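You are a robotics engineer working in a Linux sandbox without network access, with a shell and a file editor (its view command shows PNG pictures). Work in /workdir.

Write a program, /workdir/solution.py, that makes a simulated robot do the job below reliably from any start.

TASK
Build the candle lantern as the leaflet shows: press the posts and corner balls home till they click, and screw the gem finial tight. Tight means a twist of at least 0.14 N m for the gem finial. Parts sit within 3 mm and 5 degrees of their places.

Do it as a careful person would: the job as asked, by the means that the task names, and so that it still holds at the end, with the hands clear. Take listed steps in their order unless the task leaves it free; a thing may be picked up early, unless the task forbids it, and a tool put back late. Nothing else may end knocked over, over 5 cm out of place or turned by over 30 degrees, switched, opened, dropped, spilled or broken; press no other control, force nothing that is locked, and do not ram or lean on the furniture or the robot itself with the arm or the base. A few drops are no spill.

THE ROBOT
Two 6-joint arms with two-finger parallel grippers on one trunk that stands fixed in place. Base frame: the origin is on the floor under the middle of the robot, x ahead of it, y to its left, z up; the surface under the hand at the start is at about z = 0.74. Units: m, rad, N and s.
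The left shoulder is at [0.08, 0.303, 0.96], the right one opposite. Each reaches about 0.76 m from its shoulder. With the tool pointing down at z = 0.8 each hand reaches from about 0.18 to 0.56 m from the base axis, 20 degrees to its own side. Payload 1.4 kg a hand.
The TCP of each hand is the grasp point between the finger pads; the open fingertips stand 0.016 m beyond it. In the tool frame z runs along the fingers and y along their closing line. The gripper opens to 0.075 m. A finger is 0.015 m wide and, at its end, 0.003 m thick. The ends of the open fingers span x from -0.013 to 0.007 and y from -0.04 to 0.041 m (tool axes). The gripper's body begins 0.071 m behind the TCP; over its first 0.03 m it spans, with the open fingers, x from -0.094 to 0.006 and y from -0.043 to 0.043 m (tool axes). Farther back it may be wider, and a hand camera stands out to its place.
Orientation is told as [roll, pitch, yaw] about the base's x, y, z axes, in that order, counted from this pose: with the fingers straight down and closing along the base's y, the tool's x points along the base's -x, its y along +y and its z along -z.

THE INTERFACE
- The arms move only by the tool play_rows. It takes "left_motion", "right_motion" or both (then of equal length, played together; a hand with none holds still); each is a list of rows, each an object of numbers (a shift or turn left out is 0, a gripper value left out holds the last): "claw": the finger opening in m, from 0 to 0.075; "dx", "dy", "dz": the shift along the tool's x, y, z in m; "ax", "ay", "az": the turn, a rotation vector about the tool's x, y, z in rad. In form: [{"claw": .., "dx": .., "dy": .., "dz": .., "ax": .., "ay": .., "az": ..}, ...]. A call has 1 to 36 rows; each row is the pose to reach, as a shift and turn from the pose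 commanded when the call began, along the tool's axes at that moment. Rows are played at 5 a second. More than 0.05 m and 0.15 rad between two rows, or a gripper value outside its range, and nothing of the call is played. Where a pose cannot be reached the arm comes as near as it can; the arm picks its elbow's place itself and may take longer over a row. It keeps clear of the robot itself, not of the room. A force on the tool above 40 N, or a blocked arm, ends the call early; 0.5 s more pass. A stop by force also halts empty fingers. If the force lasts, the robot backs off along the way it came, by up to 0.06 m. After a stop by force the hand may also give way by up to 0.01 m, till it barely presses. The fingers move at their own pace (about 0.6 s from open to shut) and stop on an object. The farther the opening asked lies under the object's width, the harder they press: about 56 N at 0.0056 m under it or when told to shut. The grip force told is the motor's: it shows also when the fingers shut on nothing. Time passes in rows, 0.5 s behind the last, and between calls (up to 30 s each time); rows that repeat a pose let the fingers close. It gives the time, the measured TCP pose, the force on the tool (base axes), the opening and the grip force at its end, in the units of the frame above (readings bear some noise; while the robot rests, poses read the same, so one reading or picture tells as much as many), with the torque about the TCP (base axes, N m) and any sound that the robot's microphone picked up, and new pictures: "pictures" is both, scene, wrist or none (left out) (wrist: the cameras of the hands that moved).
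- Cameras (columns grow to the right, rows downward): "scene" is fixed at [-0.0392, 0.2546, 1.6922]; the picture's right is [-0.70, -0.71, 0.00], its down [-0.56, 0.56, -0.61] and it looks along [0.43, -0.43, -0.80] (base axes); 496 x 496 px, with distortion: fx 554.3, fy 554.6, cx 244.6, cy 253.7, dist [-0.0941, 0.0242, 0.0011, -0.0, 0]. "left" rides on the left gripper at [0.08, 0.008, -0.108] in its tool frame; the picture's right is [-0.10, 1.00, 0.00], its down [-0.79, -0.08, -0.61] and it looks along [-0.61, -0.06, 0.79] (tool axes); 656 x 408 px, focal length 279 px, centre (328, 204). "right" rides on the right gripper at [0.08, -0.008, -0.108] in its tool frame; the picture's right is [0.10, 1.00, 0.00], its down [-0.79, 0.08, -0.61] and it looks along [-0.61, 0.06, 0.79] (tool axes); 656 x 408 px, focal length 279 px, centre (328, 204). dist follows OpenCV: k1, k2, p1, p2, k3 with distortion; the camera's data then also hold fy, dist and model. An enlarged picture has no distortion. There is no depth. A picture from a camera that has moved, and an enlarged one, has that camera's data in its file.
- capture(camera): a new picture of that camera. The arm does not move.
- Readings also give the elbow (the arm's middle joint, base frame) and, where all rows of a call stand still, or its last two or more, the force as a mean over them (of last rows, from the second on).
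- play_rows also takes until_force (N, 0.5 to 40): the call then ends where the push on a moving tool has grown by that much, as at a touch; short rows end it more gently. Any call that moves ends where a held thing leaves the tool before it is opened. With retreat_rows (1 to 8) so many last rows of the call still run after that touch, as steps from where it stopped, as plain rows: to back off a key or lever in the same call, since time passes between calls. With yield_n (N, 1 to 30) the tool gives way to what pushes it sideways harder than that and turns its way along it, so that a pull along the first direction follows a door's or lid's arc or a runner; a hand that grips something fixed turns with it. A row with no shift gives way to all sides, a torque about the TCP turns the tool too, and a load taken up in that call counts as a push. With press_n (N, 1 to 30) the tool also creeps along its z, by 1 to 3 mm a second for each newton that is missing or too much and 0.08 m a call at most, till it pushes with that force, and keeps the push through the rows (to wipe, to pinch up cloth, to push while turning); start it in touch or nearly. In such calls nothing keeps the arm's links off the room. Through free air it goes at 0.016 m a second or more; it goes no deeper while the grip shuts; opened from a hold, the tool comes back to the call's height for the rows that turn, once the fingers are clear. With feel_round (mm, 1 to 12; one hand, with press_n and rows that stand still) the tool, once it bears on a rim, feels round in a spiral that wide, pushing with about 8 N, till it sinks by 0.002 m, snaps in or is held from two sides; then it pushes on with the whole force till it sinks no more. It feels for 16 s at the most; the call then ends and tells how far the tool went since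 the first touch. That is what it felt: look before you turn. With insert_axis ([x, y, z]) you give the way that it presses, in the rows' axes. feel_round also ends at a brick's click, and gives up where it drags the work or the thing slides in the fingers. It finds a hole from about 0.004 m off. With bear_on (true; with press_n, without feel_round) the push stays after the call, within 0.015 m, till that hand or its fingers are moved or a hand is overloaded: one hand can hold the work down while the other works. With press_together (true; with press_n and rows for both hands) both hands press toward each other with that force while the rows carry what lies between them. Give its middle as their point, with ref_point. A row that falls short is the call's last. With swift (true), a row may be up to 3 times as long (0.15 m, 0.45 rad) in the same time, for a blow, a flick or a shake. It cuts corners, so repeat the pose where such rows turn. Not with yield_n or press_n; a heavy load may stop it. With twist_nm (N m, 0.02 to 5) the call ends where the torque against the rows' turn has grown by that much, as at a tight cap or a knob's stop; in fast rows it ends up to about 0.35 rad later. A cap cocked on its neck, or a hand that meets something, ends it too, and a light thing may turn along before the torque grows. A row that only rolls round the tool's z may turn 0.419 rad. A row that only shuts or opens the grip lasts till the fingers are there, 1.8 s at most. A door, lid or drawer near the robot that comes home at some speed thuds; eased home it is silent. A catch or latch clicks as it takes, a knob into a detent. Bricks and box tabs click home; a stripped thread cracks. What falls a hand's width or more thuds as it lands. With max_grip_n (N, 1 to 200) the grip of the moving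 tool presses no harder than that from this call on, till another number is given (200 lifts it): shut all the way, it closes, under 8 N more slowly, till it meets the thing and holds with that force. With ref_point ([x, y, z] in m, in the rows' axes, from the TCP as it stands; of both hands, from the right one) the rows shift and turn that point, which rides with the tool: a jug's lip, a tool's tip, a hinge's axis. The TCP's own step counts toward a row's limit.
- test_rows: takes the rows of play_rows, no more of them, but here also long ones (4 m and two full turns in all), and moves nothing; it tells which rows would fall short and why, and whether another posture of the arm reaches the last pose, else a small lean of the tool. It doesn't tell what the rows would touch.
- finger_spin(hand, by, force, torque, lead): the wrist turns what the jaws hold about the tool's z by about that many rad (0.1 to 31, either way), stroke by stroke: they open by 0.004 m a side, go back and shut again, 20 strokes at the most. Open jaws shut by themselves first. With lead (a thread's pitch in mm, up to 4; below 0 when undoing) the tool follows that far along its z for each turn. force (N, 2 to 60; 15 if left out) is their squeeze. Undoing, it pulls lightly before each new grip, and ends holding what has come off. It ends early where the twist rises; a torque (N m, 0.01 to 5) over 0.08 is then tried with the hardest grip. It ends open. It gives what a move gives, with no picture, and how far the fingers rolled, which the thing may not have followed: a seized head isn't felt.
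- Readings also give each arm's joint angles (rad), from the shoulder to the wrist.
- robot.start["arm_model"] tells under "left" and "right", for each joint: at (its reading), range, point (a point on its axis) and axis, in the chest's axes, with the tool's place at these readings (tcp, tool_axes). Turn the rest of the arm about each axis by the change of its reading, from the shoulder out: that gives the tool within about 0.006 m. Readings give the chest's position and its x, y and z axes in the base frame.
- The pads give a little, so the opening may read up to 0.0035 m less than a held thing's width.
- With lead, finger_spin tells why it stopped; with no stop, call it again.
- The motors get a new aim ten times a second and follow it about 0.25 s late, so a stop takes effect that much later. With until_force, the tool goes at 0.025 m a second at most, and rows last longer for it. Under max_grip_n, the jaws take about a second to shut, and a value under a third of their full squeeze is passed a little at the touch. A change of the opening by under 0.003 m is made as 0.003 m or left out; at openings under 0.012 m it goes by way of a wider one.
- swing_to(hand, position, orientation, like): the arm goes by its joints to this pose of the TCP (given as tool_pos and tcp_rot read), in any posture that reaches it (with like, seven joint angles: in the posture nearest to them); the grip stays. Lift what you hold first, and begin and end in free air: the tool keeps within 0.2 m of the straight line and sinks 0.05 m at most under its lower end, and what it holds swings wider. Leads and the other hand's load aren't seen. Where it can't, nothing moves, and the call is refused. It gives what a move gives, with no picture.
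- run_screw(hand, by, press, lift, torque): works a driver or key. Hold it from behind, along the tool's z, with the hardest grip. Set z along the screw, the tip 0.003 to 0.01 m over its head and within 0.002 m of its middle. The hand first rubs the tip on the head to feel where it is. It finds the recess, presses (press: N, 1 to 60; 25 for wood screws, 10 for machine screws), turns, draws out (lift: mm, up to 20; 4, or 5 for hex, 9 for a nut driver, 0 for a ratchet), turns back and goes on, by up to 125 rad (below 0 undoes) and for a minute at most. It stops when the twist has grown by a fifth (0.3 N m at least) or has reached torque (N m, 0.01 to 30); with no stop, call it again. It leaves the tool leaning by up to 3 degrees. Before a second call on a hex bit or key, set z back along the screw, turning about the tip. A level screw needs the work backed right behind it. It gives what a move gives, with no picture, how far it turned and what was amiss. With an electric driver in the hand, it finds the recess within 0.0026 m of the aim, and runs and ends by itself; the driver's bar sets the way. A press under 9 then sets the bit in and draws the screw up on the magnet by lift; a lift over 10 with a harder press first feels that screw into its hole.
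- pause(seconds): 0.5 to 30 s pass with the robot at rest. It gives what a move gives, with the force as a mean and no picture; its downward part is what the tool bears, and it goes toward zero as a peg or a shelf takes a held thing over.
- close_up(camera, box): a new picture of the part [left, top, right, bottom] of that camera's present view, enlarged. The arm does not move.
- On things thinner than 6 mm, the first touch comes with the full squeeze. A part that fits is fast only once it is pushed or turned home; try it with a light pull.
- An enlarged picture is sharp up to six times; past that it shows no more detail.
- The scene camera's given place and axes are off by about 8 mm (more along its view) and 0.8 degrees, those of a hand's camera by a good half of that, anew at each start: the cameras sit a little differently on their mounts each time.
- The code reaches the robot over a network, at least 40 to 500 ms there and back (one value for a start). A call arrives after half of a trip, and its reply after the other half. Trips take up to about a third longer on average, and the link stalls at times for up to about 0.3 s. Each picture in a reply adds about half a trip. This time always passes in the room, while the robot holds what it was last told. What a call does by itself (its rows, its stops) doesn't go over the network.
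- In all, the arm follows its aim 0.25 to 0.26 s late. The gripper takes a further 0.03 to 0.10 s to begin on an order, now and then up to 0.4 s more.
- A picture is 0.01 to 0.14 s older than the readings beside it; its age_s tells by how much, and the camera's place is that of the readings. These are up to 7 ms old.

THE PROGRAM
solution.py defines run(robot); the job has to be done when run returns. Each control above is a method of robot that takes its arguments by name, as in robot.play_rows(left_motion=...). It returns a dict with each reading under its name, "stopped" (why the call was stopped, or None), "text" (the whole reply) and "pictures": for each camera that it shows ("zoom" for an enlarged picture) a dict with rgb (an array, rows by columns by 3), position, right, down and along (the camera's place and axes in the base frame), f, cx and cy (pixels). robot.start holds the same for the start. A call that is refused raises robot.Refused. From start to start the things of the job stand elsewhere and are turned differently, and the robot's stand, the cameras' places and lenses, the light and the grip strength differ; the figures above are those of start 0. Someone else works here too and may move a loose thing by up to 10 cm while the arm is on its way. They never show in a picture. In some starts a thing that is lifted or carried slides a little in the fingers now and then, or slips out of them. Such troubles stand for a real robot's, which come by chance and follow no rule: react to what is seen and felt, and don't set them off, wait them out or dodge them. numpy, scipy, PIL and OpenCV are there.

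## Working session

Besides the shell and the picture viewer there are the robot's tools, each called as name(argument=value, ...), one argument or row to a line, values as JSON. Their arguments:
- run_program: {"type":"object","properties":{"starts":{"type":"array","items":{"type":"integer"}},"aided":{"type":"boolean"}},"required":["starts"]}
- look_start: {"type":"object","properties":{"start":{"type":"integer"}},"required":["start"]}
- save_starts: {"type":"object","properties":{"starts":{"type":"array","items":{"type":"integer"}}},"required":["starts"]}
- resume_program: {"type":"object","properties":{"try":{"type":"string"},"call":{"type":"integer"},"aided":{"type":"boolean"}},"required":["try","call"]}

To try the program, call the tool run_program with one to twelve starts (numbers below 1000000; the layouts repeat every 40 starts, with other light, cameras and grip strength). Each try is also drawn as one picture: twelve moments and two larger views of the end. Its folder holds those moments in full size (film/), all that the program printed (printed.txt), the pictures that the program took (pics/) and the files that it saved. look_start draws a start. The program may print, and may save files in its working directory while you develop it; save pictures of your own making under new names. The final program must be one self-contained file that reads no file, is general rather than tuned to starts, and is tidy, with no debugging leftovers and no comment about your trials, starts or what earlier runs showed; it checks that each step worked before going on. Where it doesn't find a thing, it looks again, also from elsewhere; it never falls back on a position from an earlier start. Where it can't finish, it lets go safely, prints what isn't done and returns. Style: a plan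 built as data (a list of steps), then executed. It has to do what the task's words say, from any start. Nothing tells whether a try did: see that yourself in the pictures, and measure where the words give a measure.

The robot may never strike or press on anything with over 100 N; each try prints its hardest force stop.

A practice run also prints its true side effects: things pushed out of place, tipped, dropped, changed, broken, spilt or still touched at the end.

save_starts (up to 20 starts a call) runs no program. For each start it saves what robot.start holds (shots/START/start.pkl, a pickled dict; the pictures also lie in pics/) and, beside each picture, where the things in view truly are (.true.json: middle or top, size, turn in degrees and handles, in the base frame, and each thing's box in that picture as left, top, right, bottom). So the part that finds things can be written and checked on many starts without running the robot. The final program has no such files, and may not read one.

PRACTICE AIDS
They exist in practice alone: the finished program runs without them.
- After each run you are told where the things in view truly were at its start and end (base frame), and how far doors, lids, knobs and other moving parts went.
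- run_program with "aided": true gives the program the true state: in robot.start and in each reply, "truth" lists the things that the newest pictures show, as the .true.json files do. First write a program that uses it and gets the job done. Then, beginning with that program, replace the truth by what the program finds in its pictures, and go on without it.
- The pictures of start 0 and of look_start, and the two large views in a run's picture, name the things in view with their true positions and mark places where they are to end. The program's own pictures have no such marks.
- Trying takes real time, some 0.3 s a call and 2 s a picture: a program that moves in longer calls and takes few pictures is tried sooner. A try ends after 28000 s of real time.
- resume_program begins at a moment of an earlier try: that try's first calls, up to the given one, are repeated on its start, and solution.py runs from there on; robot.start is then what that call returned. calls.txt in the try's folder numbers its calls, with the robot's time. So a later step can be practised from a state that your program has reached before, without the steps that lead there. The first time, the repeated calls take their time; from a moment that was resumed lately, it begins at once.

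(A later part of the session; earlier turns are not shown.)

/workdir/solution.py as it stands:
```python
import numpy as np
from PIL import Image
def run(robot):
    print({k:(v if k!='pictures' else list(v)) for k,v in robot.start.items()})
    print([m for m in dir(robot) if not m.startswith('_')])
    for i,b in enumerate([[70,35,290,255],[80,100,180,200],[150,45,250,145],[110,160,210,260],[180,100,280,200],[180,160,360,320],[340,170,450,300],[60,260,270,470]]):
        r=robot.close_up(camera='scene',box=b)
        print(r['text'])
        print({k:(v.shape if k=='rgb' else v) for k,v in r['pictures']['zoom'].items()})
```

View /workdir/tmp/a.png

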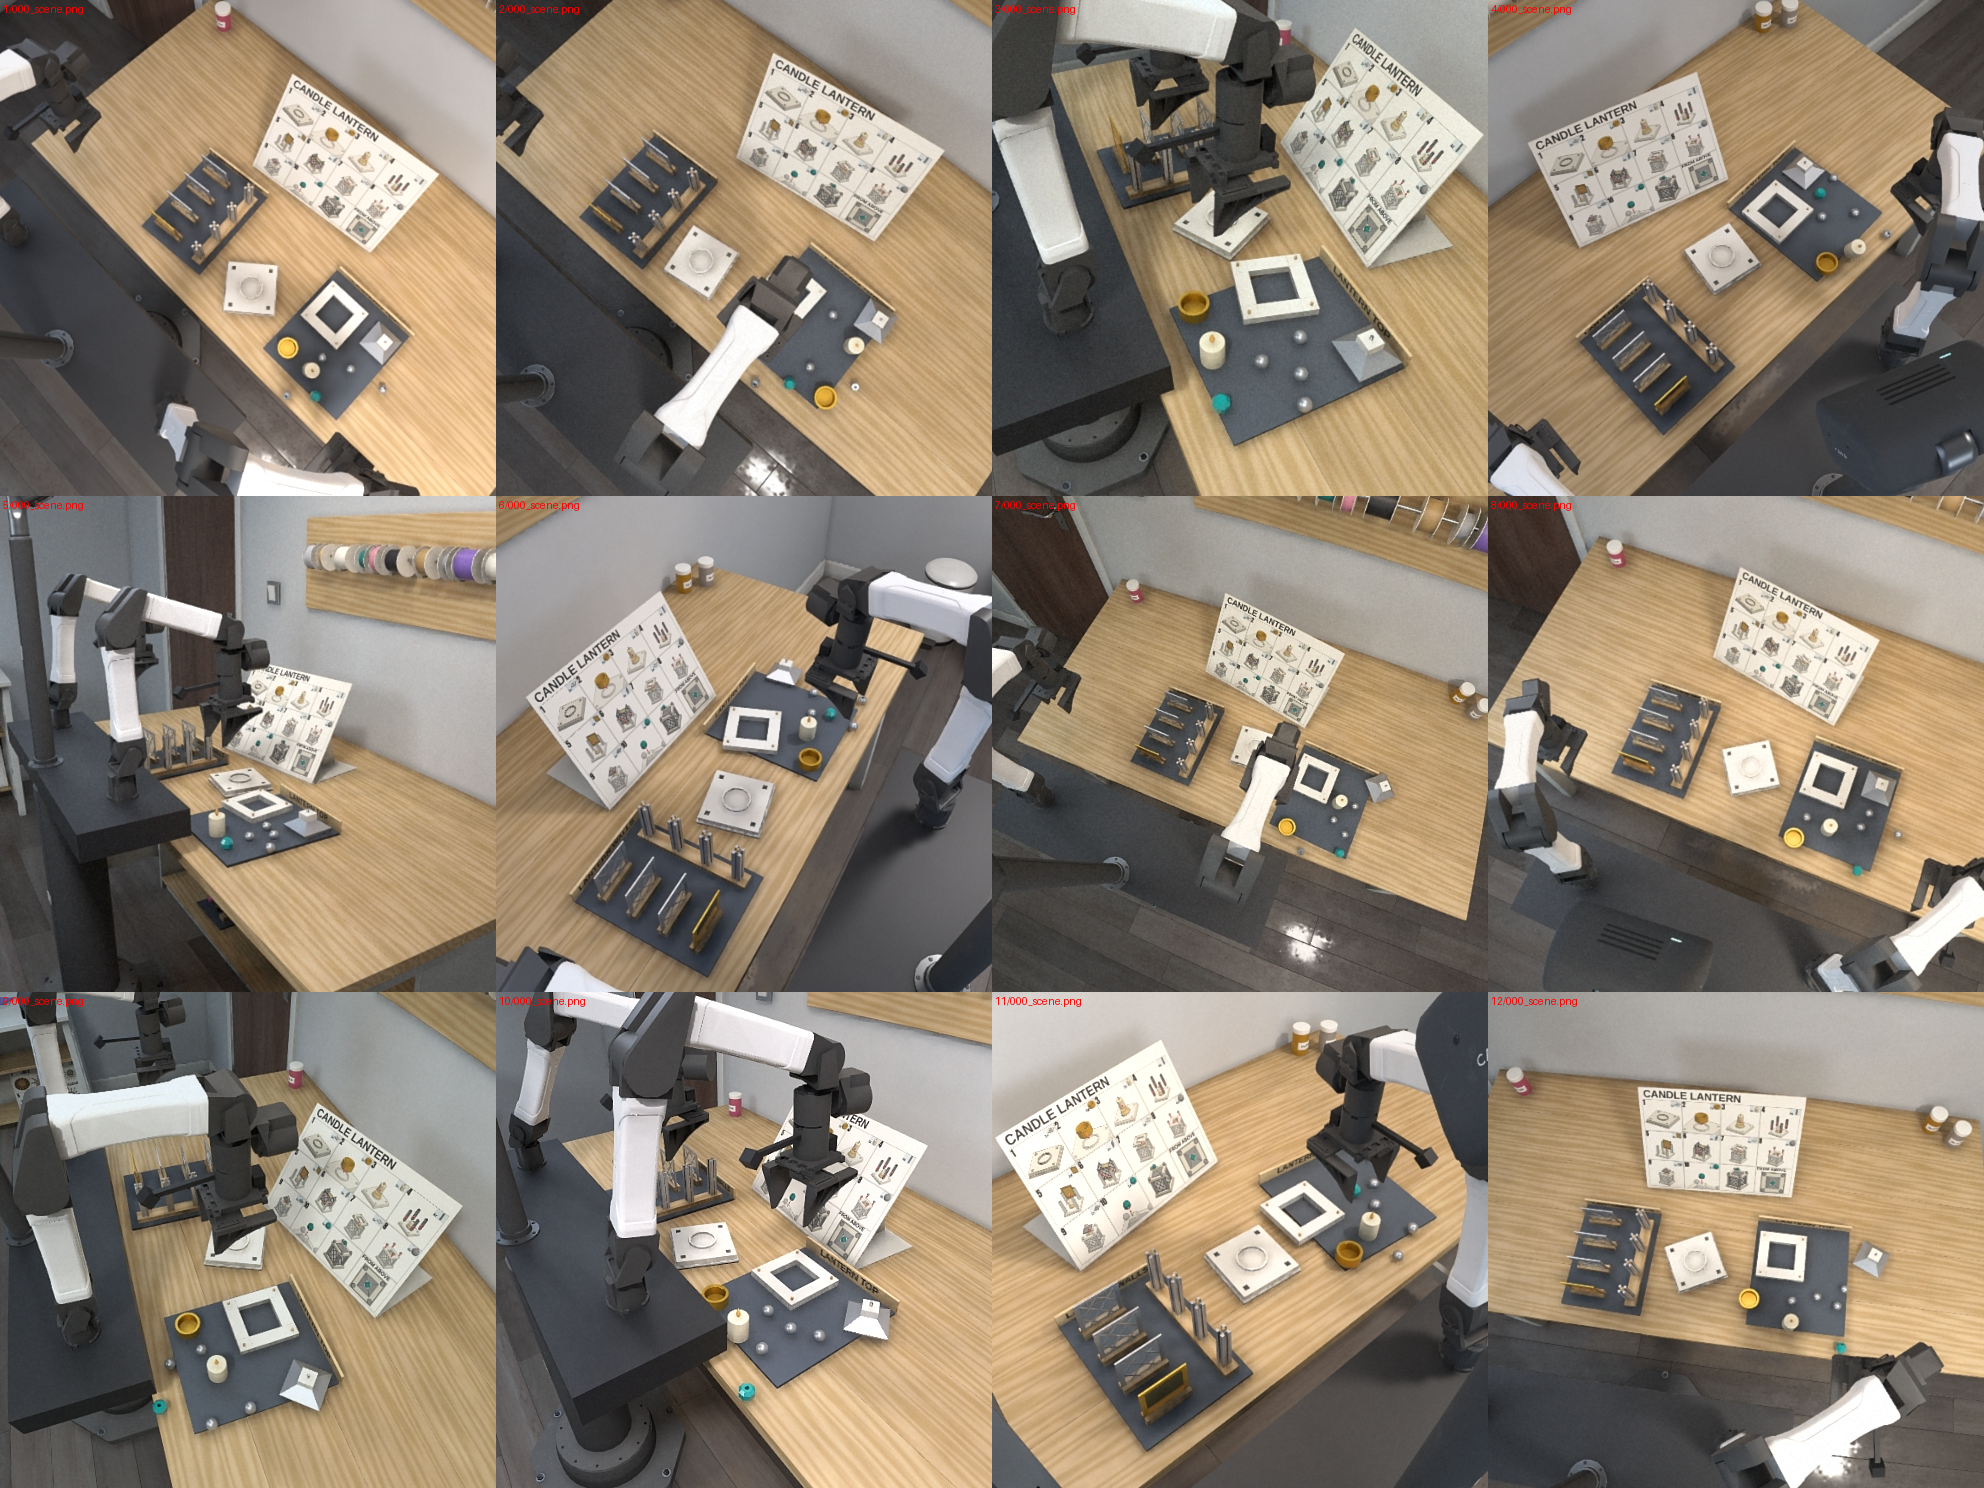

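View /workdir/tmp/b.png

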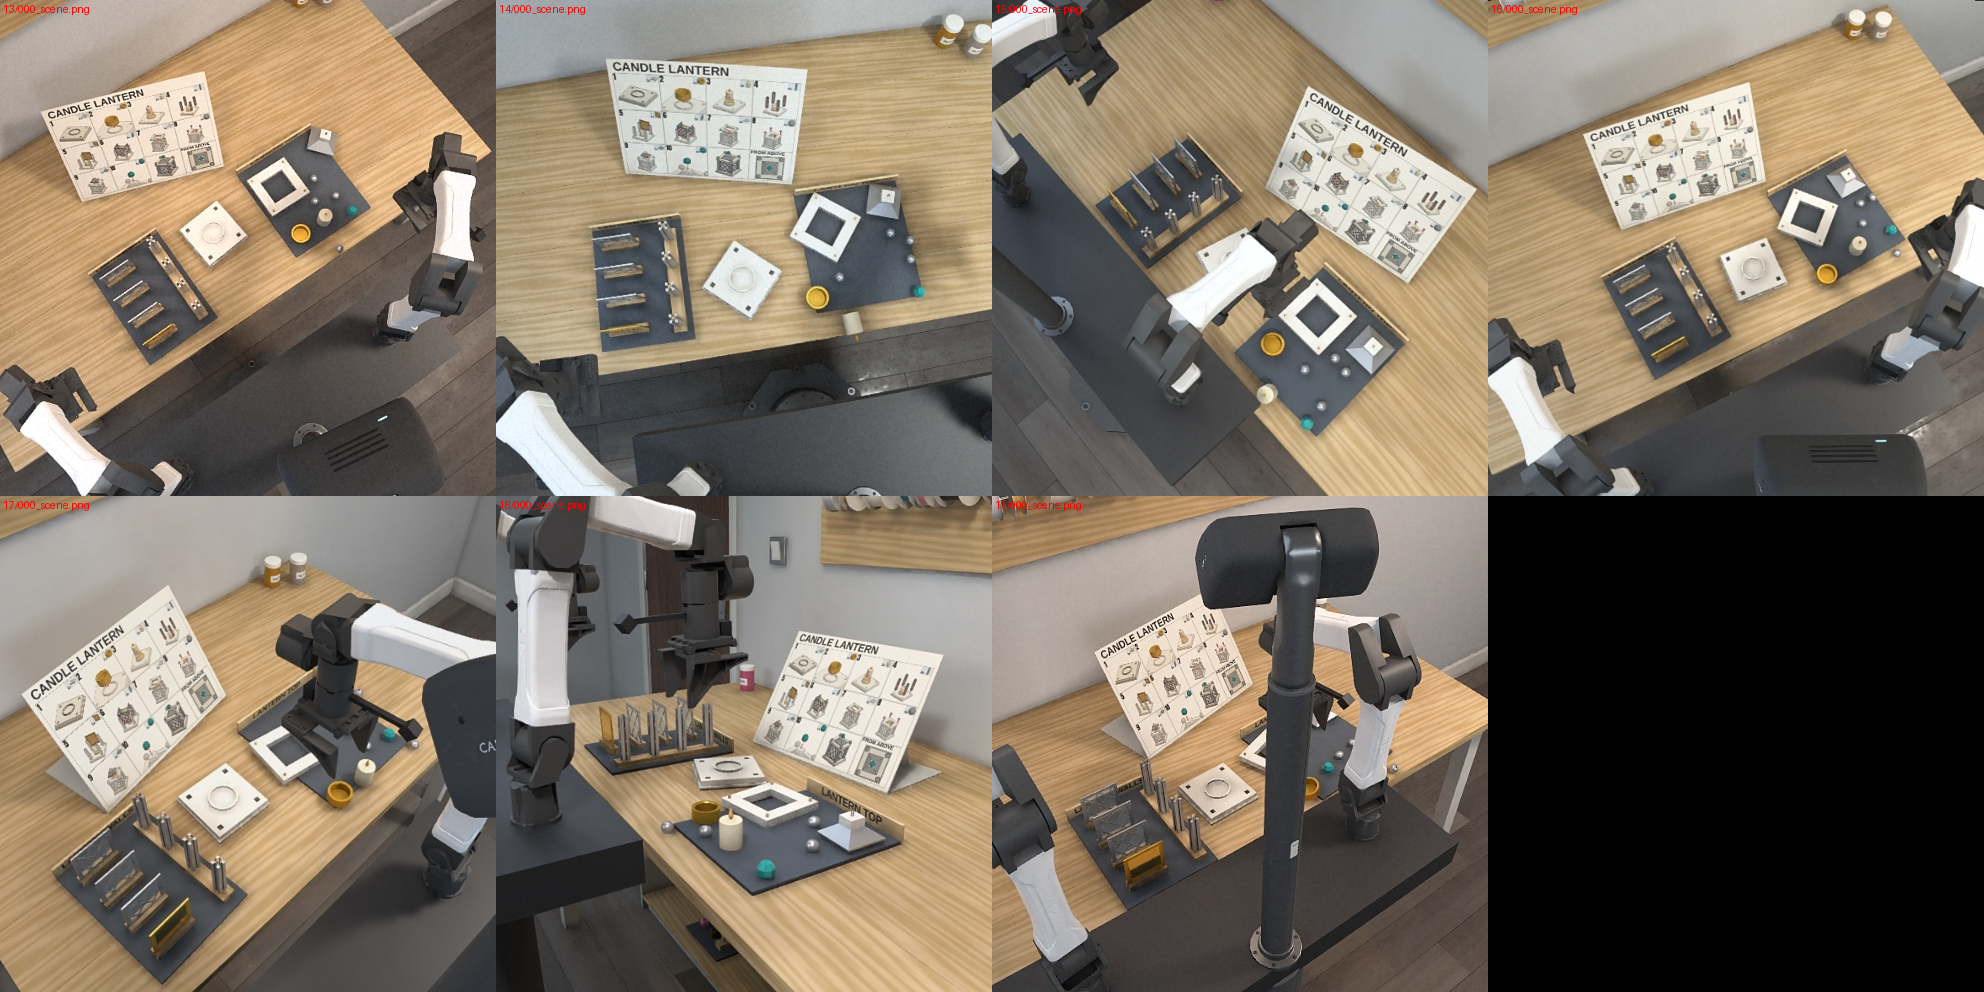

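```bash
cd /workdir; mkdir -p dev; cat > dev/exlib.py <<'EOF'
import numpy as np, pickle, time
from scipy.spatial.transform import Rotation as Rot
R0=np.diag([-1.,1.,-1.])
def pose(R,p):
    T=np.eye(4);T[:3,:3]=R;T[:3,3]=p;return T
def inv(T):
    return pose(T[:3,:3].T,-T[:3,:3].T@T[:3,3])
def rv(v): return Rot.from_rotvec(v).as_matrix()
def logr(R): return Rot.from_matrix(R).as_rotvec()
def read_pose(r,h):
    return pose(Rot.from_euler('xyz',r[h+'_tcp_rot']).as_matrix()@R0,r[h+'_tool_pos'])
def tool(p,yaw=0,tilt=0,lean=0):
    return pose(rv([0,0,np.radians(yaw)])@rv([0,-np.radians(tilt),0])@rv([np.radians(lean),0,0])@R0,p)
class Kin:
    def __init__(s,m,chest=(0,0,0.96)):
        k=[0,1,3,4,5,6]
        s.at=np.array(m['at'])[k];s.rng=np.array(m['range'])[k]
        s.pt=np.array(m['point'])[k]+chest;s.ax=np.array(m['axis'])[k];s.ax/=np.linalg.norm(s.ax,axis=1)[:,None]
        s.T0=pose(Rot.from_matrix(np.array(m['tool_axes']).T).as_matrix(),np.array(m['tcp'])+chest)
    def fk(s,q,jac=False):
        T=np.eye(4);A=[];P=[]
        for a,p,d in zip(s.ax,s.pt,q-s.at):
            A.append(T[:3,:3]@a);P.append(T[:3,:3]@p+T[:3,3])
            R=rv(a*d);T=T@pose(R,p-R@p)
        T=T@s.T0
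        if jac:
            A=np.array(A);P=np.array(P)
            return T,np.vstack([np.cross(A,T[:3,3]-P).T,A.T])
        return T
    def ik(s,T,q):
        q=np.array(q,float)
        for i in range(60):
            F,J=s.fk(q,True)
            e=np.r_[T[:3,3]-F[:3,3],logr(T[:3,:3]@F[:3,:3].T)]
            if np.abs(e).max()<1e-7:break
            d=np.linalg.solve(J.T@J+1e-5*np.eye(6),J.T@e)
            q+=d*min(1,0.3/np.abs(d).max())
        return q
def joints(r,h): return np.array(r[h+'_joint angles'])[[0,1,3,4,5,6]]
class Ex:
    def __init__(s,robot):
        s.r=robot;s.last=robot.start;s.log=[]
        s.cmd={h:read_pose(robot.start,h) for h in('left','right')}
        if 'arm_model' in robot.start:
            s.kin={h:Kin(robot.start['arm_model'][h]) for h in('left','right')}
    def rows(s,h,Ts,claw=None):
        out=[]
        for T in Ts:
            D=inv(s.cmd[h])@T;a=logr(D[:3,:3])
            row=dict(dx=D[0,3],dy=D[1,3],dz=D[2,3],ax=a[0],ay=a[1],az=a[2])
            row={k:float(v) for k,v in row.items()}
            if claw is not None:row['claw']=claw
            out.append(row)
        return out
    def play(s,h,Ts,claw=None,tag='',**kw):
        r=s.r.play_rows(**{h+'_motion':s.rows(h,Ts,claw)},**kw)
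        s.cmd[h]=Ts[-1];s.last=r
        s.log.append(dict(tag=tag,h=h,cmd=Ts[-1],r={k:v for k,v in r.items() if k!='pictures'}))
        if r['stopped']:print('STOPPED',tag,r['stopped'])
        return r
    def line(s,A,B,step=0.03,turn=0.12):
        d=B[:3,3]-A[:3,3];a=logr(B[:3,:3]@A[:3,:3].T)
        n=max(1,int(np.ceil(max(np.linalg.norm(d)/step,np.linalg.norm(a)/turn))))
        return [pose(rv(a*i/n)@A[:3,:3],A[:3,3]+d*i/n) for i in range(1,n+1)]
    def go(s,h,T,step=0.03,claw=None,tag='',hold=1,**kw):
        Ts=s.line(s.cmd[h],T,step)+[T]*hold
        while Ts:
            r=s.play(h,Ts[:36],claw,tag,**kw);Ts=Ts[36:]
        return r
    def err(s,h,T=None):
        T=s.cmd[h] if T is None else T
        M=read_pose(s.last,h)
        return np.round((M[:3,3]-T[:3,3])*1000,1),np.round(np.degrees(logr(M[:3,:3]@T[:3,:3].T)),2)
    def shot(s,h,box=None,tag=''):
        r=s.r.capture(camera=h) if box is None else s.r.close_up(camera=h,box=box)
        p=list(r['pictures'].values())[0]
        s.log.append(dict(tag=tag,h=h,pic=p,r={k:v for k,v in s.last.items() if k!='pictures'},truth=r.get('truth')))
        return p
    def save(s,name='log.pkl'):
        pickle.dump(dict(start={k:v for k,v in s.r.start.items()},log=s.log),open(name,'wb'))
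EOF
cat > dev/e1.py <<'EOF'
def run(robot):
    np.set_printoptions(suppress=True,linewidth=200,precision=4)
    x=Ex(robot);h='right'
    t0=time.time()
    print(robot.test_rows(right_motion=[{'dx':-0.5}])['text'])
    print(robot.test_rows(right_motion=[{'dx':-0.05}]))
    r=x.play(h,[x.cmd[h]]*2);print(r['text']);print(x.err(h),list(r))
    T=tool([0.40,-0.25,0.92])
    k=x.kin[h]
    def rep(tag):
        qc=k.ik(x.cmd[h],joints(x.last,h));qm=k.ik(read_pose(x.last,h),joints(x.last,h))
        print(tag,x.last['t'],*x.err(h),'dq',np.round((qm-qc)*1000,1),'fkerr',np.round((qm-joints(x.last,h))*1000,1),x.last[h+'_force'])
    x.go(h,T);rep('go')
    x.last=robot.pause(seconds=2);rep('pause')
    for ax in range(3):
        for d in [2]*6+[-2]*12+[2]*6:
            T=T.copy();T[ax,3]+=d/1000
            x.go(h,T,tag='step');rep(f'ax{ax} {T[ax,3]:.3f}')
    print('real',time.time()-t0)
    x.save()
EOF
cat dev/exlib.py dev/e1.py > solution.py
```

```text
(no output)
```

run_program(
  starts=[0],
)

```text
start 0: the program ran to its end; ended at 87 s after 77 calls; force stops 0; side effects: none; picture: runs/003_start0/film.png
truly, at the start (base frame, m): lantern plinth middle [0.487, -0.206, 0.753], turned -164.0 degrees; mirror pane middle [0.289, 0.076, 0.797], turned -88.0 degrees; lattice pane middle [0.357, 0.078, 0.797], turned -88.0 degrees; lattice pane middle [0.425, 0.081, 0.797], turned -88.0 degrees; lattice pane middle [0.493, 0.084, 0.797], turned -88.0 degrees; candle cup middle [0.275, -0.359, 0.76], turned 64.0 degrees; battery candle middle [0.289, -0.499, 0.781], turned -176.0 degrees; top frame middle [0.437, -0.395, 0.759], turned -15.0 degrees; lantern roof middle [0.483, -0.562, 0.774], turned -90.0 degrees; grooved post middle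 [0.296, -0.044, 0.808], turned -88.0 degrees; grooved post middle [0.364, -0.041, 0.808], turned -88.0 degrees; grooved post middle [0.432, -0.038, 0.808], turned -88.0 degrees; grooved post middle [0.5, -0.035, 0.808], turned -88.0 degrees; gem finial middle [0.298, -0.585, 0.76], turned -90.0 degrees; corner ball middle [0.246, -0.549, 0.751], turned 23.0 degrees; corner ball middle [0.358, -0.52, 0.758], turned 5.0 degrees
truly, at the end (base frame, m): lantern plinth middle [0.487, -0.206, 0.753], turned -164.0 degrees; mirror pane middle [0.289, 0.076, 0.797], turned -88.0 degrees; lattice pane middle [0.357, 0.078, 0.797], turned -88.0 degrees; lattice pane middle [0.425, 0.081, 0.797], turned -88.0 degrees; lattice pane middle [0.493, 0.084, 0.797], turned -88.0 degrees; candle cup middle [0.275, -0.359, 0.76], turned 64.0 degrees; battery candle middle [0.289, -0.499, 0.781], turned -176.0 degrees; top frame middle [0.437, -0.395, 0.759], turned -15.0 degrees; lantern roof middle [0.483, -0.562, 0.774], turned -90.0 degrees; grooved post middle [0.296, -0.044, 0.808], turned -88.0 degrees; grooved post middle [0.364, -0.041, 0.808], turned -88.0 degrees; grooved post middle [0.432, -0.038, 0.808], turned -88.0 degrees; grooved post middle [0.5, -0.035, 0.808], turned -88.0 degrees; corner ball middle [0.358, -0.52, 0.758], turned 5.0 degrees; corner ball middle [0.386, -0.593, 0.758], turned 178.0 degrees; roof board middle [0.408, -0.48, 0.758], turned -90.0 degrees
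 0.5] fkerr [ 1.   0.8 -0.2 -0.3  0.7  0.9] [0.5, 0.0, -0.3]
ax2 0.928 68.7 [ 0.5  0.2 -0.1] [ 0.23  0.29 -0.12] dq [-1.9  6.5 -8.2  6.2 -4.6  0.1] fkerr [ 0.6  0.1 -0.3  0.3 -0.8  0.6] [2.8, -0.8, 0.9]
ax2 0.926 69.8 [ 0.1  0.1 -0.3] [ 0.23  0.29 -0.12] dq [-2.   4.9 -5.1  4.6 -4.6  0. ] fkerr [ 0.5 -0.5  0.3 -0.8 -0.8  0.4] [1.8, -0.5, 0.9]
ax2 0.924 71.0 [ 0.  -0.2 -0.3] [ 0.23  0.23 -0.12] dq [-2.7  3.4 -3.1  3.1 -4.5 -0.7] fkerr [-0.2 -1.  -0.1 -0.8 -0.7 -0.3] [1.4, 0.6, 0.4]
ax2 0.922 72.1 [ 0.3 -0.2  0.1] [ 0.23  0.23 -0.12] dq [-2.8  4.4 -6.1  5.2 -4.5 -0.8] fkerr [-0.3  1.  -1.7  0.7 -0.7 -0.3] [1.6, -0.3, 0.5]
ax2 0.920 73.2 [0.4 0.  1.3] [ 0.23  0.11 -0.11] dq [-2.2  2.2 -8.1  7.4 -4.2 -0.2] fkerr [ 0.3 -0.  -0.3  0.4 -0.4  0.2] [1.9, -0.4, 0.3]
ax2 0.918 74.3 [0.9 0.3 2.2] [ 0.23 -0.   -0.11] dq [ -1.5   1.9 -11.5   9.2  -4.    0.5] fkerr [ 1.   0.8 -1.5  1.7 -0.1  1. ] [1.2, 0.0, 0.8]
ax2 0.916 75.4 [-0.6  0.   1. ] [ 0.23  0.11 -0.11] dq [-1.8 -1.6 -1.3  4.4 -4.2  0.2] fkerr [ 0.6 -1.4  1.  -1.5 -0.4  0.6] [1.0, -0.1, 0.3]
ax2 0.914 76.6 [-0.3  0.1  1.5] [ 0.23 -0.   -0.11] dq [-1.6 -2.6 -2.2  4.3 -4.   0.4] fkerr [ 0.9 -1.2  1.3 -0.  -0.1  0.8] [0.8, -0.3, 0.8]
ax2 0.912 77.7 [0.7 0.4 2.7] [ 0.17 -0.23 -0.11] dq [-0.5 -3.1 -6.9  5.7 -2.5  1.5] fkerr [ 2.  -0.4  0.6 -1.   1.4  1.9] [-0.7, -1.0, 0.8]
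ax2 0.910 78.8 [1.  0.  2.8] [ 0.17 -0.23 -0.11] dq [-1.6 -2.3 -8.6  6.5 -2.5  0.4] fkerr [ 0.8 -0.2 -0.  -0.6  1.4  0.8] [0.4, -0.2, 1.1]
ax2 0.908 79.9 [0.  0.1 1.8] [ 0.17 -0.11 -0.11] dq [-1.1 -3.6 -2.3  3.5 -2.7  0.9] fkerr [ 1.3  0.   0.1 -0.9  1.1  1.3] [-1.0, -0.1, 0.4]
ax2 0.910 81.0 [-0.7  0.   0.2] [ 0.23  0.11 -0.11] dq [-1.8 -1.5  1.7  1.2 -4.2  0.2] fkerr [ 0.6  0.7  0.2  1.1 -0.4  0.6] [-2.4, -0.7, -1.2]
ax2 0.912 82.1 [-1.5  0.1 -1.1] [ 0.17  0.29 -0.06] dq [-0.9 -0.6  6.2 -1.  -3.6  0.1] fkerr [ 1.5  0.2 -0.3  1.3  0.2  0.5] [-1.2, -0.1, -1.2]
ax2 0.914 83.2 [-0.6 -0.3 -0.5] [ 0.17  0.23 -0.06] dq [-2.2  1.3  0.8  1.5 -3.5 -1.2] fkerr [ 0.3  0.7 -0.8  0.2  0.3 -0.8] [-2.4, 0.0, -0.4]
ax2 0.916 84.3 [-1.1 -0.2 -1.4] [ 0.17  0.29 -0.06] dq [-1.8  0.9  5.1 -1.5 -3.6 -0.8] fkerr [ 0.6 -0.9  0.4 -0.4  0.2 -0.4] [-0.9, 0.7, -0.3]
ax2 0.918 85.5 [-1.2 -0.5 -1.8] [ 0.11  0.4  -0.11] dq [-2.4  2.6  4.6 -0.6 -2.9 -0.4] fkerr [ 0.1 -0.5  0.7 -1.   0.9  0.1] [-0.8, -0.3, -1.0]
ax2 0.920 86.6 [-1.4  0.1 -2.4] [ 0.12  0.52 -0.12] dq [-0.9  4.4  4.8 -0.5 -3.2  1.1] fkerr [-0.4  0.1  0.6  1.5  0.7 -0.5] [-1.0, -0.2, -1.1]
real 22.012310028076172
```

```bash
cd /workdir; cat $(ls -d runs/* | tail -1)/printed.txt; ls $(ls -d runs/* | tail -1)
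```

```text
right hand would fall short: row 1 (row 1: joint 4 at its end (1 is at the shoulder); short by 0.371 m and 0.0 rad; no clear posture reaches the last pose from here)
{'stopped': None, 'text': 'every row is in reach', 'every row is in reach': '', 'pictures': {}}
t: 1.5
left_tool_pos: [0.3156, 0.3495, 0.9591]
left_tcp_rot: [0.01, 0.002, 0.002]
left_force: [1.0, 0.1, 0.8]
left_mean force: [-0.09, 0.17, -0.01]
left_torque: [0.01, -0.01, -0.03]
left_opening: 0.0751
left_finger_force: 0.0
left_joint angles: [-0.157, 0.122, 0.0, 1.778, 1.241, 1.583, -0.155]
left_elbow: [0.1121, 0.3081, 1.222]
right_tool_pos: [0.3327, -0.3774, 0.9618]
right_tcp_rot: [0.003, 0.0, 0.007]
right_force: [0.4, 0.1, 0.0]
right_mean force: [-0.14, -0.02, -0.17]
right_torque: [0.01, -0.01, -0.02]
right_opening: 0.0751
right_finger_force: 0.0
right_joint angles: [-0.241, 0.208, 0.0, 1.669, 1.265, 1.567, -0.248]
right_elbow: [0.1319, -0.318, 1.2179]
right joints allow a turn about the tool's z of: [2.443, -1.745]
chest position: [-0.0001, 0.0001, 0.9602]
chest axes: [[1.0, 0.0, 0.0], [0.0, 1.0, 0.0], [0.0, 0.0, 1.0]]
(array([0. , 0.1, 0. ]), array([0., 0., 0.])) ['stopped', 'text', 't', 'left_tool_pos', 'left_tcp_rot', 'left_force', 'left_mean force', 'left_torque', 'left_opening', 'left_finger_force', 'left_joint angles', 'left_elbow', 'right_tool_pos', 'right_tcp_rot', 'right_force', 'right_mean force', 'right_torque', 'right_opening', 'right_finger_force', 'right_joint angles', 'right_elbow', "right joints allow a turn about the tool's z of", 'chest position', 'chest axes', 'pictures']
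go 3.6 [-1.5 -0.7  0.8] [ 0.29 -0.11 -0.11] dq [-3.6 -9.3 10.  -3.4 -4.7 -1.6] fkerr [-0.1  0.5 -0.2  0.6  0.1  1.9] [-3.1, -0.1, -0.8]
pause 6.3 [-1.4 -0.6  0.8] [ 0.29 -0.11  0.  ] dq [-3.1 -8.8  9.3 -3.2 -4.7 -3.1] fkerr [ 0.3  1.  -0.9  0.9  0.1  0.3] [-2.6, -0.8, -0.2]
ax0 0.402 7.4 [-1.2 -0.4  0.5] [ 0.29 -0.17  0.  ] dq [-2.6 -8.7 10.3 -5.2 -4.6 -2.6] fkerr [ 0.2  1.9 -2.5  2.6  0.2  0.2] [-2.2, -1.2, -0.6]
ax0 0.404 8.5 [-0.7  0.1  0.3] [ 0.29 -0.11  0.  ] dq [-1.5 -5.4  6.5 -3.7 -4.7 -1.5] fkerr [-0.4 -1.   1.  -1.1 -0.9 -0.4] [-3.5, -0.6, -1.0]
ax0 0.406 9.6 [-0.7  0.3  0. ] [ 0.29 -0.11  0.  ] dq [-1.  -5.2  7.4 -4.8 -4.7 -1. ] fkerr [-0.5  0.2  1.1 -0.4 -0.9 -0.6] [-3.0, -0.3, -0.1]
ax0 0.408 10.7 [-0.2  0.2 -0.3] [ 0.29 -0.11  0.  ] dq [-1.4 -3.1  5.5 -5.  -4.7 -1.4] fkerr [-0.6  0.2 -0.6  0.4 -0.9 -1.6] [-1.8, 0.2, -0.8]
ax0 0.410 11.8 [-0.2  0.2  0.1] [ 0.29 -0.11 -0.11] dq [-1.6 -3.4  4.3 -3.6 -4.7  0.4] fkerr [-1.4  1.  -1.8 -0.2 -0.9 -0.5] [-3.3, -0.5, -0.7]
ax0 0.412 13.0 [-0.   0.7  0.5] [ 0.29 -0.11 -0.11] dq [-0.4 -2.5  1.5 -1.6 -4.7  1.6] fkerr [-0.9 -1.2  1.2 -2.1 -0.9  0.1] [-2.5, -0.2, -0.6]
ax0 0.410 14.1 [1.8 0.7 0.4] [ 0.29 -0.11 -0.11] dq [-1.   4.8 -9.1  1.7 -4.7  1. ] fkerr [-0.8  0.1  0.7 -1.8 -0.9  0.2] [2.2, -0.5, 0.3]
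ax0 0.408 15.2 [ 0.1  0.4 -2.6] [ 0.23  0.57 -0.  ] dq [-1.2 11.3 -4.8  2.9 -5.2 -1.2] fkerr [-0.4  0.7  1.  -0.7 -1.4 -1.4] [-0.2, -0.5, -1.0]
ax0 0.406 16.3 [ 1.   0.6 -1.4] [ 0.23  0.4  -0.  ] dq [ -0.9  11.4 -10.2   5.3  -4.9  -0.9] fkerr [-0.4  0.8 -1.5  0.7 -1.  -0.4] [2.6, 0.3, -0.1]
ax0 0.404 17.5 [ 0.1  0.  -1.8] [ 0.23  0.52 -0.  ] dq [-2.2  9.7 -5.6  4.3 -5.1 -2.2] fkerr [-0.1  0.1 -0.  -0.1 -1.3 -1.1] [2.1, -0.3, 1.2]
ax0 0.402 18.6 [ 0.  -0.1 -1. ] [ 0.23  0.4  -0.  ] dq [-2.3  6.8 -4.8  4.5 -4.9 -2.3] fkerr [-0.6  0.4  1.4 -1.8 -1.  -0.6] [2.4, 0.2, 0.5]
ax0 0.400 19.7 [-0.4 -0.2 -0.8] [ 0.23  0.4  -0.  ] dq [-2.5  5.1 -3.   4.4 -4.9 -2.5] fkerr [-0.  -1.2 -1.2 -0.6 -1.  -0.1] [3.6, 0.5, 0.8]
ax0 0.398 20.8 [-0.6  0.2 -1.3] [ 0.23  0.52 -0.  ] dq [-1.5  6.7 -3.   4.7 -5.1 -1.5] fkerr [-0.4  1.6 -1.7  1.1 -1.3 -0.4] [2.1, 0.0, 1.0]
ax0 0.396 21.9 [ 0.  -0.2 -1.2] [ 0.23  0.52 -0.  ] dq [-2.7  8.8 -6.4  6.  -5.1 -2.7] fkerr [-0.9  0.9 -1.8  2.8 -1.3 -1. ] [2.2, -1.1, -0.9]
ax0 0.394 23.0 [-0.3 -0.5 -1.2] [ 0.23  0.52 -0.  ] dq [-3.4  7.4 -4.4  5.3 -5.1 -3.4] fkerr [-1.   0.9  0.5 -0.4 -1.3 -1. ] [1.5, -0.5, 0.3]
ax0 0.392 24.1 [ 0.1 -0.2 -1.4] [ 0.23  0.52 -0.12] dq [-3.   9.2 -6.1  5.3 -5.1 -1. ] fkerr [ 0.1 -0.1 -0.   0.1 -1.3  0.1] [1.5, 0.5, -0.3]
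ax0 0.390 25.3 [ 0.5 -0.6 -1.7] [ 0.23  0.52 -0.12] dq [-4.2 10.7 -7.   4.7 -5.1 -2.2] fkerr [-0.4  0.7 -0.9 -0.9 -1.3 -0.4] [2.3, 0.2, -0.1]
ax0 0.388 26.4 [ 0.4 -0.2 -0.6] [ 0.23  0.52 -0.12] dq [ -3.2   9.8 -10.    8.6  -5.2  -1.2] fkerr [-0.6  1.2 -2.  -0.2 -1.3 -0.6] [2.6, -0.1, 0.2]
ax0 0.390 27.5 [-1.2 -0.3 -0.7] [ 0.23  0.4  -0.12] dq [-2.8  1.8  1.5  3.1 -4.9 -0.8] fkerr [-0.9  0.8 -1.4  1.6 -1.1 -0.9] [0.9, -0.4, 0.5]
ax0 0.392 28.6 [-0.7  0.   1.2] [ 0.23 -0.   -0.11] dq [-1.7 -4.   0.9  2.5 -4.   0.3] fkerr [-0.6 -1.3 -0.1  0.4 -0.1 -0.6] [-2.3, -0.8, -0.5]
ax0 0.394 29.7 [-0.7  0.1  0.6] [ 0.23 -0.   -0.11] dq [-1.5 -3.6  2.7  0.3 -4.   0.5] fkerr [-1.  -1.1  0.6  0.6 -0.1 -1. ] [-2.1, -0.3, -1.0]
ax0 0.396 30.8 [-0.5  0.4  0.9] [ 0.23 -0.   -0.11] dq [-0.7 -2.8  0.5  1.8 -4.   1.3] fkerr [-1.   0.3 -0.9 -0.4 -0.1 -1. ] [-2.4, 0.0, -0.7]
ax0 0.398 31.9 [-0.3  0.6  0.5] [ 0.23 -0.11 -0.11] dq [-0.2 -3.6  2.9 -1.8 -3.7  1.8] fkerr [ 0.9 -1.7  1.2 -1.4  0.1 -1.1] [-1.2, -0.7, -0.5]
ax0 0.400 33.1 [-0.8  0.7 -0.2] [ 0.23 -0.11 -0.17] dq [ 0.1 -5.1  8.  -5.4 -3.7  3.1] fkerr [ 0.6 -0.4  3.8 -1.3  0.1 -0.5] [-3.3, -0.2, -0.1]
ax1 -0.248 34.2 [-0.4 -0.3  1. ] [ 0.34 -0.11 -0.11] dq [-3.3 -5.   3.  -0.8 -5.7 -1.3] fkerr [-1.7 -1.2  0.3 -0.3 -1.9 -0.8] [-2.3, -1.0, -0.2]
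ax1 -0.246 35.3 [-0.1 -0.1  0.3] [ 0.23 -0.11  0.  ] dq [-1.8 -3.1  3.  -2.4 -3.7 -1.8] fkerr [-0.1 -0.2  1.6 -3.4  0.1 -0.2] [-2.6, -1.1, -0.5]
ax1 -0.244 36.4 [-0.1 -0.3  1. ] [0.23 0.   0.  ] dq [-2.4 -1.7 -1.5  2.6 -4.  -2.4] fkerr [-0.7  0.3 -0.5  1.2 -0.1 -0.7] [-3.1, -0.6, -0.5]
ax1 -0.242 37.5 [-0.2 -0.5  0.9] [0.34 0.   0.  ] dq [-3.7 -2.4 -0.   1.6 -5.9 -3.7] fkerr [-0.9  0.7 -0.7  0.7 -2.1 -0.9] [-1.5, -0.2, -0.5]
ax1 -0.240 38.6 [-0.3 -0.8  0.7] [0.23 0.   0.  ] dq [-3.6 -2.6  1.1  0.9 -4.  -3.6] fkerr [ 1.3  0.7  0.6  0.6 -0.1  1.3] [-1.9, -1.8, -0.8]
ax1 -0.238 39.7 [-0.2 -0.8  0.3] [0.23 0.   0.  ] dq [-3.6 -2.   1.8 -0.4 -4.  -3.6] fkerr [-0.6 -1.5  0.5 -0.1 -0.1 -0.6] [-2.6, -0.7, -0.2]
ax1 -0.240 40.9 [0.  0.8 0.2] [ 0.23 -0.   -0.11] dq [ 0.1 -0.3 -0.4  0.  -4.   2.1] fkerr [ 1.1 -0.9  0.1 -0.3 -0.1  0. ] [-1.9, 0.1, 0.6]
ax1 -0.242 42.0 [0.1 1.5 0.3] [ 0.23 -0.   -0.11] dq [ 1.9  0.5 -1.9  0.8 -4.   3.9] fkerr [-0.3 -1.4  0.4 -0.1 -0.1 -0.3] [0.5, 0.2, 0.5]
ax1 -0.244 43.1 [-0.6  2.4 -0.2] [ 0.17  0.17 -0.11] dq [ 4.7  1.6 -1.   1.9 -3.4  6.7] fkerr [ 1.4 -1.4  0.   0.5  0.4  1.4] [-0.9, -0.2, -0.4]
ax1 -0.246 44.2 [-0.4  3.2 -0.3] [ 0.17  0.17 -0.  ] dq [ 6.9  2.9 -2.5  2.2 -3.4  6.9] fkerr [-0.5  0.8  0.1  0.2  0.4 -0.5] [0.8, 0.6, 0.6]
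ax1 -0.248 45.3 [ 0.2  2.4 -0.4] [ 0.17  0.17 -0.11] dq [ 4.4  4.8 -4.9  2.7 -3.4  6.4] fkerr [ 0.9  1.5 -0.6  0.2  0.4  0.9] [0.8, 0.9, 0.9]
ax1 -0.250 46.4 [ 0.1  2.1 -0.7] [ 0.17  0.17 -0.11] dq [ 3.7  4.3 -3.1  1.3 -3.4  5.7] fkerr [ 0.1  0.1  0.7 -1.7  0.4  1.1] [1.5, 0.7, -0.3]
ax1 -0.252 47.6 [-0.5  2.  -0.9] [ 0.17  0.29 -0.12] dq [ 3.5  4.  -1.3  1.9 -3.6  5.5] fkerr [ 0.8 -1.3  1.9 -1.5  0.2 -1.2] [2.0, 0.8, 0.5]
ax1 -0.254 48.7 [ 0.   1.8 -0.8] [ 0.17  0.29 -0.12] dq [ 2.8  5.8 -4.4  3.2 -3.6  4.8] fkerr [ 0.  -0.5 -0.7 -0.7  0.2  0. ] [2.3, 0.5, -0.5]
ax1 -0.256 49.8 [ 0.2  2.  -0.9] [ 0.17  0.29 -0.12] dq [ 3.3  6.7 -5.3  3.3 -3.6  5.3] fkerr [ 0.4 -0.5  0.7 -1.1  0.3 -0.7] [0.4, 1.1, 0.2]
ax1 -0.258 50.9 [ 0.4  2.2 -1. ] [ 0.17  0.29 -0.12] dq [ 3.8  7.6 -6.2  3.3 -3.6  5.8] fkerr [-0.3 -0.4  1.1 -1.4  0.3 -0.3] [0.8, 0.4, -0.3]
ax1 -0.260 52.0 [ 0.1  1.8 -1. ] [ 0.17  0.29 -0.12] dq [ 2.9  6.2 -4.2  2.7 -3.5  4.9] fkerr [ 0.6 -2.6  3.3 -2.5  0.3  0.6] [2.6, 0.3, 0.2]
ax1 -0.262 53.1 [-0.1  2.3 -1.3] [ 0.06  0.4  -0.11] dq [ 5.   7.9 -5.2  4.1 -1.7  7. ] fkerr [ 0.6  0.3 -0.5 -0.4  2.1  0.5] [2.3, 1.0, 0.0]
ax1 -0.260 54.2 [-0.4  1.  -1.5] [ 0.06  0.4  -0.  ] dq [ 1.9  6.4 -2.1  2.6 -1.7  1.9] fkerr [-0.3 -0.5  1.4 -1.5  2.1  0.7] [2.7, 0.9, 1.9]
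ax1 -0.258 55.3 [-0.3  0.  -1.2] [ 0.06  0.4  -0.  ] dq [-0.7  6.2 -3.   3.7 -1.8 -0.7] fkerr [ 0.2  0.2 -0.7 -0.   2.1  2.2] [-0.5, 0.6, -1.2]
ax1 -0.256 56.4 [-0.4 -0.3 -1.2] [ 0.17  0.4  -0.  ] dq [-2.3  5.4 -1.9  3.1 -3.8 -2.3] fkerr [-0.2  0.3 -0.9 -0.2  0.1 -0.3] [-0.5, -0.9, -1.8]
ax1 -0.254 57.6 [-0.8 -0.7 -1.4] [ 0.17  0.4  -0.  ] dq [-3.2  3.8  1.3  1.5 -3.8 -3.2] fkerr [ 1.  -0.4  1.  -1.4  0.   1. ] [-0.3, -0.6, -0.5]
ax1 -0.252 58.7 [-0.3 -0.2 -0.6] [ 0.23  0.23 -0.  ] dq [-2.3  2.5 -0.5  1.5 -4.5 -2.3] fkerr [-0.  -0.8  1.7 -0.9 -0.6 -0. ] [-1.6, -1.0, -0.1]
ax1 -0.250 59.8 [-0.5 -0.2 -0.5] [ 0.23  0.23 -0.  ] dq [-2.3  1.6  0.4  1.5 -4.5 -2.3] fkerr [ 0.2 -0.7  1.1 -0.5 -0.7  0.1] [-1.3, -0.3, -0.4]
ax2 0.922 60.9 [-0.2 -0.3 -0.9] [ 0.23  0.29 -0.  ] dq [-2.7  3.9 -1.3  1.8 -4.6 -2.7] fkerr [-0.2  0.5 -1.8  0.3 -0.8 -0.3] [-1.0, -0.6, -0.8]
ax2 0.924 62.0 [-0.5 -0.3 -2.5] [ 0.17  0.4  -0.  ] dq [-2.3  5.6  3.  -2.  -3.9 -2.3] fkerr [ 0.2  1.2 -2.   1.  -0.   0.1] [-1.1, -0.7, -1.4]
ax2 0.926 63.2 [ 0.4 -0.4 -1.3] [ 0.17  0.29 -0.12] dq [-2.9  6.5 -3.4  1.5 -3.6 -0.9] fkerr [-0.5  1.  -1.   0.1  0.2  1.5] [-1.5, -0.6, -1.3]
ax2 0.928 64.3 [-0.6 -0.2 -2.2] [ 0.12  0.52 -0.12] dq [-1.9  7.   0.1  1.6 -3.1  0.1] fkerr [ 0.5  0.6 -1.   0.6  0.7  0.5] [-0.8, -0.1, -1.1]
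ax2 0.930 65.4 [ 0.1 -0.5 -2.3] [ 0.17  0.4  -0.12] dq [-3.2  7.6 -0.7 -0.3 -3.9 -1.2] fkerr [-0.8  0.3  0.5 -0.7 -0.  -0.8] [-0.6, -0.8, -0.7]
ax2 0.932 66.5 [-0.4 -0.3 -3.6] [ 0.12  0.57 -0.12] dq [-2.3  9.2  2.6 -2.2 -3.3 -0.3] fkerr [ 0.2  1.2 -1.   1.1  0.6  0.1] [-0.1, -0.3, -0.8]
ax2 0.930 67.6 [-0.3  0.  -1.7] [ 0.12  0.52 -0.12] dq [-1.5  8.  -3.4  4.  -3.1  0.5] fkerr [ 1.   0.8 -0.2 -0.3  0.7  0.9] [0.5, 0.0, -0.3]
ax2 0.928 68.7 [ 0.5  0.2 -0.1] [ 0.23  0.29 -0.12] dq [-1.9  6.5 -8.2  6.2 -4.6  0.1] fkerr [ 0.6  0.1 -0.3  0.3 -0.8  0.6] [2.8, -0.8, 0.9]
ax2 0.926 69.8 [ 0.1  0.1 -0.3] [ 0.23  0.29 -0.12] dq [-2.   4.9 -5.1  4.6 -4.6  0. ] fkerr [ 0.5 -0.5  0.3 -0.8 -0.8  0.4] [1.8, -0.5, 0.9]
ax2 0.924 71.0 [ 0.  -0.2 -0.3] [ 0.23  0.23 -0.12] dq [-2.7  3.4 -3.1  3.1 -4.5 -0.7] fkerr [-0.2 -1.  -0.1 -0.8 -0.7 -0.3] [1.4, 0.6, 0.4]
ax2 0.922 72.1 [ 0.3 -0.2  0.1] [ 0.23  0.23 -0.12] dq [-2.8  4.4 -6.1  5.2 -4.5 -0.8] fkerr [-0.3  1.  -1.7  0.7 -0.7 -0.3] [1.6, -0.3, 0.5]
ax2 0.920 73.2 [0.4 0.  1.3] [ 0.23  0.11 -0.11] dq [-2.2  2.2 -8.1  7.4 -4.2 -0.2] fkerr [ 0.3 -0.  -0.3  0.4 -0.4  0.2] [1.9, -0.4, 0.3]
ax2 0.918 74.3 [0.9 0.3 2.2] [ 0.23 -0.   -0.11] dq [ -1.5   1.9 -11.5   9.2  -4.    0.5] fkerr [ 1.   0.8 -1.5  1.7 -0.1  1. ] [1.2, 0.0, 0.8]
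ax2 0.916 75.4 [-0.6  0.   1. ] [ 0.23  0.11 -0.11] dq [-1.8 -1.6 -1.3  4.4 -4.2  0.2] fkerr [ 0.6 -1.4  1.  -1.5 -0.4  0.6] [1.0, -0.1, 0.3]
ax2 0.914 76.6 [-0.3  0.1  1.5] [ 0.23 -0.   -0.11] dq [-1.6 -2.6 -2.2  4.3 -4.   0.4] fkerr [ 0.9 -1.2  1.3 -0.  -0.1  0.8] [0.8, -0.3, 0.8]
ax2 0.912 77.7 [0.7 0.4 2.7] [ 0.17 -0.23 -0.11] dq [-0.5 -3.1 -6.9  5.7 -2.5  1.5] fkerr [ 2.  -0.4  0.6 -1.   1.4  1.9] [-0.7, -1.0, 0.8]
ax2 0.910 78.8 [1.  0.  2.8] [ 0.17 -0.23 -0.11] dq [-1.6 -2.3 -8.6  6.5 -2.5  0.4] fkerr [ 0.8 -0.2 -0.  -0.6  1.4  0.8] [0.4, -0.2, 1.1]
ax2 0.908 79.9 [0.  0.1 1.8] [ 0.17 -0.11 -0.11] dq [-1.1 -3.6 -2.3  3.5 -2.7  0.9] fkerr [ 1.3  0.   0.1 -0.9  1.1  1.3] [-1.0, -0.1, 0.4]
ax2 0.910 81.0 [-0.7  0.   0.2] [ 0.23  0.11 -0.11] dq [-1.8 -1.5  1.7  1.2 -4.2  0.2] fkerr [ 0.6  0.7  0.2  1.1 -0.4  0.6] [-2.4, -0.7, -1.2]
ax2 0.912 82.1 [-1.5  0.1 -1.1] [ 0.17  0.29 -0.06] dq [-0.9 -0.6  6.2 -1.  -3.6  0.1] fkerr [ 1.5  0.2 -0.3  1.3  0.2  0.5] [-1.2, -0.1, -1.2]
ax2 0.914 83.2 [-0.6 -0.3 -0.5] [ 0.17  0.23 -0.06] dq [-2.2  1.3  0.8  1.5 -3.5 -1.2] fkerr [ 0.3  0.7 -0.8  0.2  0.3 -0.8] [-2.4, 0.0, -0.4]
ax2 0.916 84.3 [-1.1 -0.2 -1.4] [ 0.17  0.29 -0.06] dq [-1.8  0.9  5.1 -1.5 -3.6 -0.8] fkerr [ 0.6 -0.9  0.4 -0.4  0.2 -0.4] [-0.9, 0.7, -0.3]
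ax2 0.918 85.5 [-1.2 -0.5 -1.8] [ 0.11  0.4  -0.11] dq [-2.4  2.6  4.6 -0.6 -2.9 -0.4] fkerr [ 0.1 -0.5  0.7 -1.   0.9  0.1] [-0.8, -0.3, -1.0]
ax2 0.920 86.6 [-1.4  0.1 -2.4] [ 0.12  0.52 -0.12] dq [-0.9  4.4  4.8 -0.5 -3.2  1.1] fkerr [-0.4  0.1  0.6  1.5  0.7 -0.5] [-1.0, -0.2, -1.1]
real 22.012310028076172
calls.txt
film
film.png
log.pkl
pics
printed.txt
solution.py
```

```bash
cd /workdir; cat >> dev/exlib.py <<'EOF'
def cam_pose(p):
    return pose(Rot.from_matrix(np.array([p['right'],p['down'],p['along']]).T).as_matrix(),p['position'])
def project(p,X):
    c=(np.atleast_2d(X)-p['position'])@cam_pose(p)[:3,:3]
    return np.c_[p['cx']+p['f']*c[:,0]/c[:,2],p['cy']+p['f']*c[:,1]/c[:,2]]
def view(x,h,target,dist,yaw,tilt,pix=(328,110)):
    M=inv(read_pose(x.r.start,h))@cam_pose(x.r.start['pictures'][h])
    d=np.array([(pix[0]-328)/279.2,(pix[1]-204)/279.2,1]);d/=np.linalg.norm(d)
    loc=M[:3,3]+M[:3,:3]@d*dist
    T=tool([0,0,0],yaw,tilt);T[:3,3]=np.array(target)-T[:3,:3]@loc
    return T
def zbox(u,v,z):
    w,hh=328/z,204/z
    u=min(max(u,w),656-w);v=min(max(v,hh),408-hh)
    return [u-w,v-hh,u+w,v+hh]
EOF
cat > dev/e2.py <<'EOF'
def run(robot):
    np.set_printoptions(suppress=True,linewidth=200,precision=4)
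    x=Ex(robot)
    t0=time.time()
    V=[('right','plinth',[0.487,-0.206,0.76],0.26,10,0,2),('right','plinth',[0.487,-0.206,0.76],0.24,-20,35,2),
       ('right','frame',[0.437,-0.395,0.76],0.24,0,0,2),('right','frame',[0.437,-0.395,0.76],0.22,20,40,2),
       ('right','roof',[0.483,-0.562,0.775],0.2,-30,10,2.5),('right','roof',[0.483,-0.562,0.775],0.2,-50,45,2.5),
       ('right','candle',[0.289,-0.499,0.78],0.22,-60,20,2.5),('right','cup',[0.275,-0.359,0.76],0.2,-20,0,3),
       ('right','ball',[0.225,-0.575,0.75],0.2,-60,-10,3),('right','finial',[0.298,-0.585,0.76],0.2,-60,25,4),
       ('right','post',[0.296,-0.044,0.85],0.17,50,0,3),('right','post',[0.296,-0.044,0.81],0.24,70,45,2),
       ('left','pane',[0.289,0.076,0.80],0.24,-60,20,2),('left','pane',[0.493,0.084,0.80],0.24,-40,30,2)]
    for h,n,p,d,yaw,tilt,z in V:
        if h=='left' and n=='pane' and x.cmd['right'][1,3]>-0.3: x.go('right',tool([0.3,-0.4,0.97]))
        T=view(x,h,p,d,yaw,tilt)
        A=x.cmd[h].copy();A[2,3]=max(A[2,3],0.93);B=T.copy();B[2,3]=max(B[2,3],0.93)
        x.go(h,A,hold=0);x.go(h,B,hold=0);x.go(h,T)
        print(n,T[:3,3],*x.err(h))
        x.shot(h,tag=n);x.shot(h,zbox(328,110,z),tag=n)
    print('real',time.time()-t0)
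    x.save()
EOF
cat dev/exlib.py dev/e2.py > solution.py
```

```text
(no output)
```

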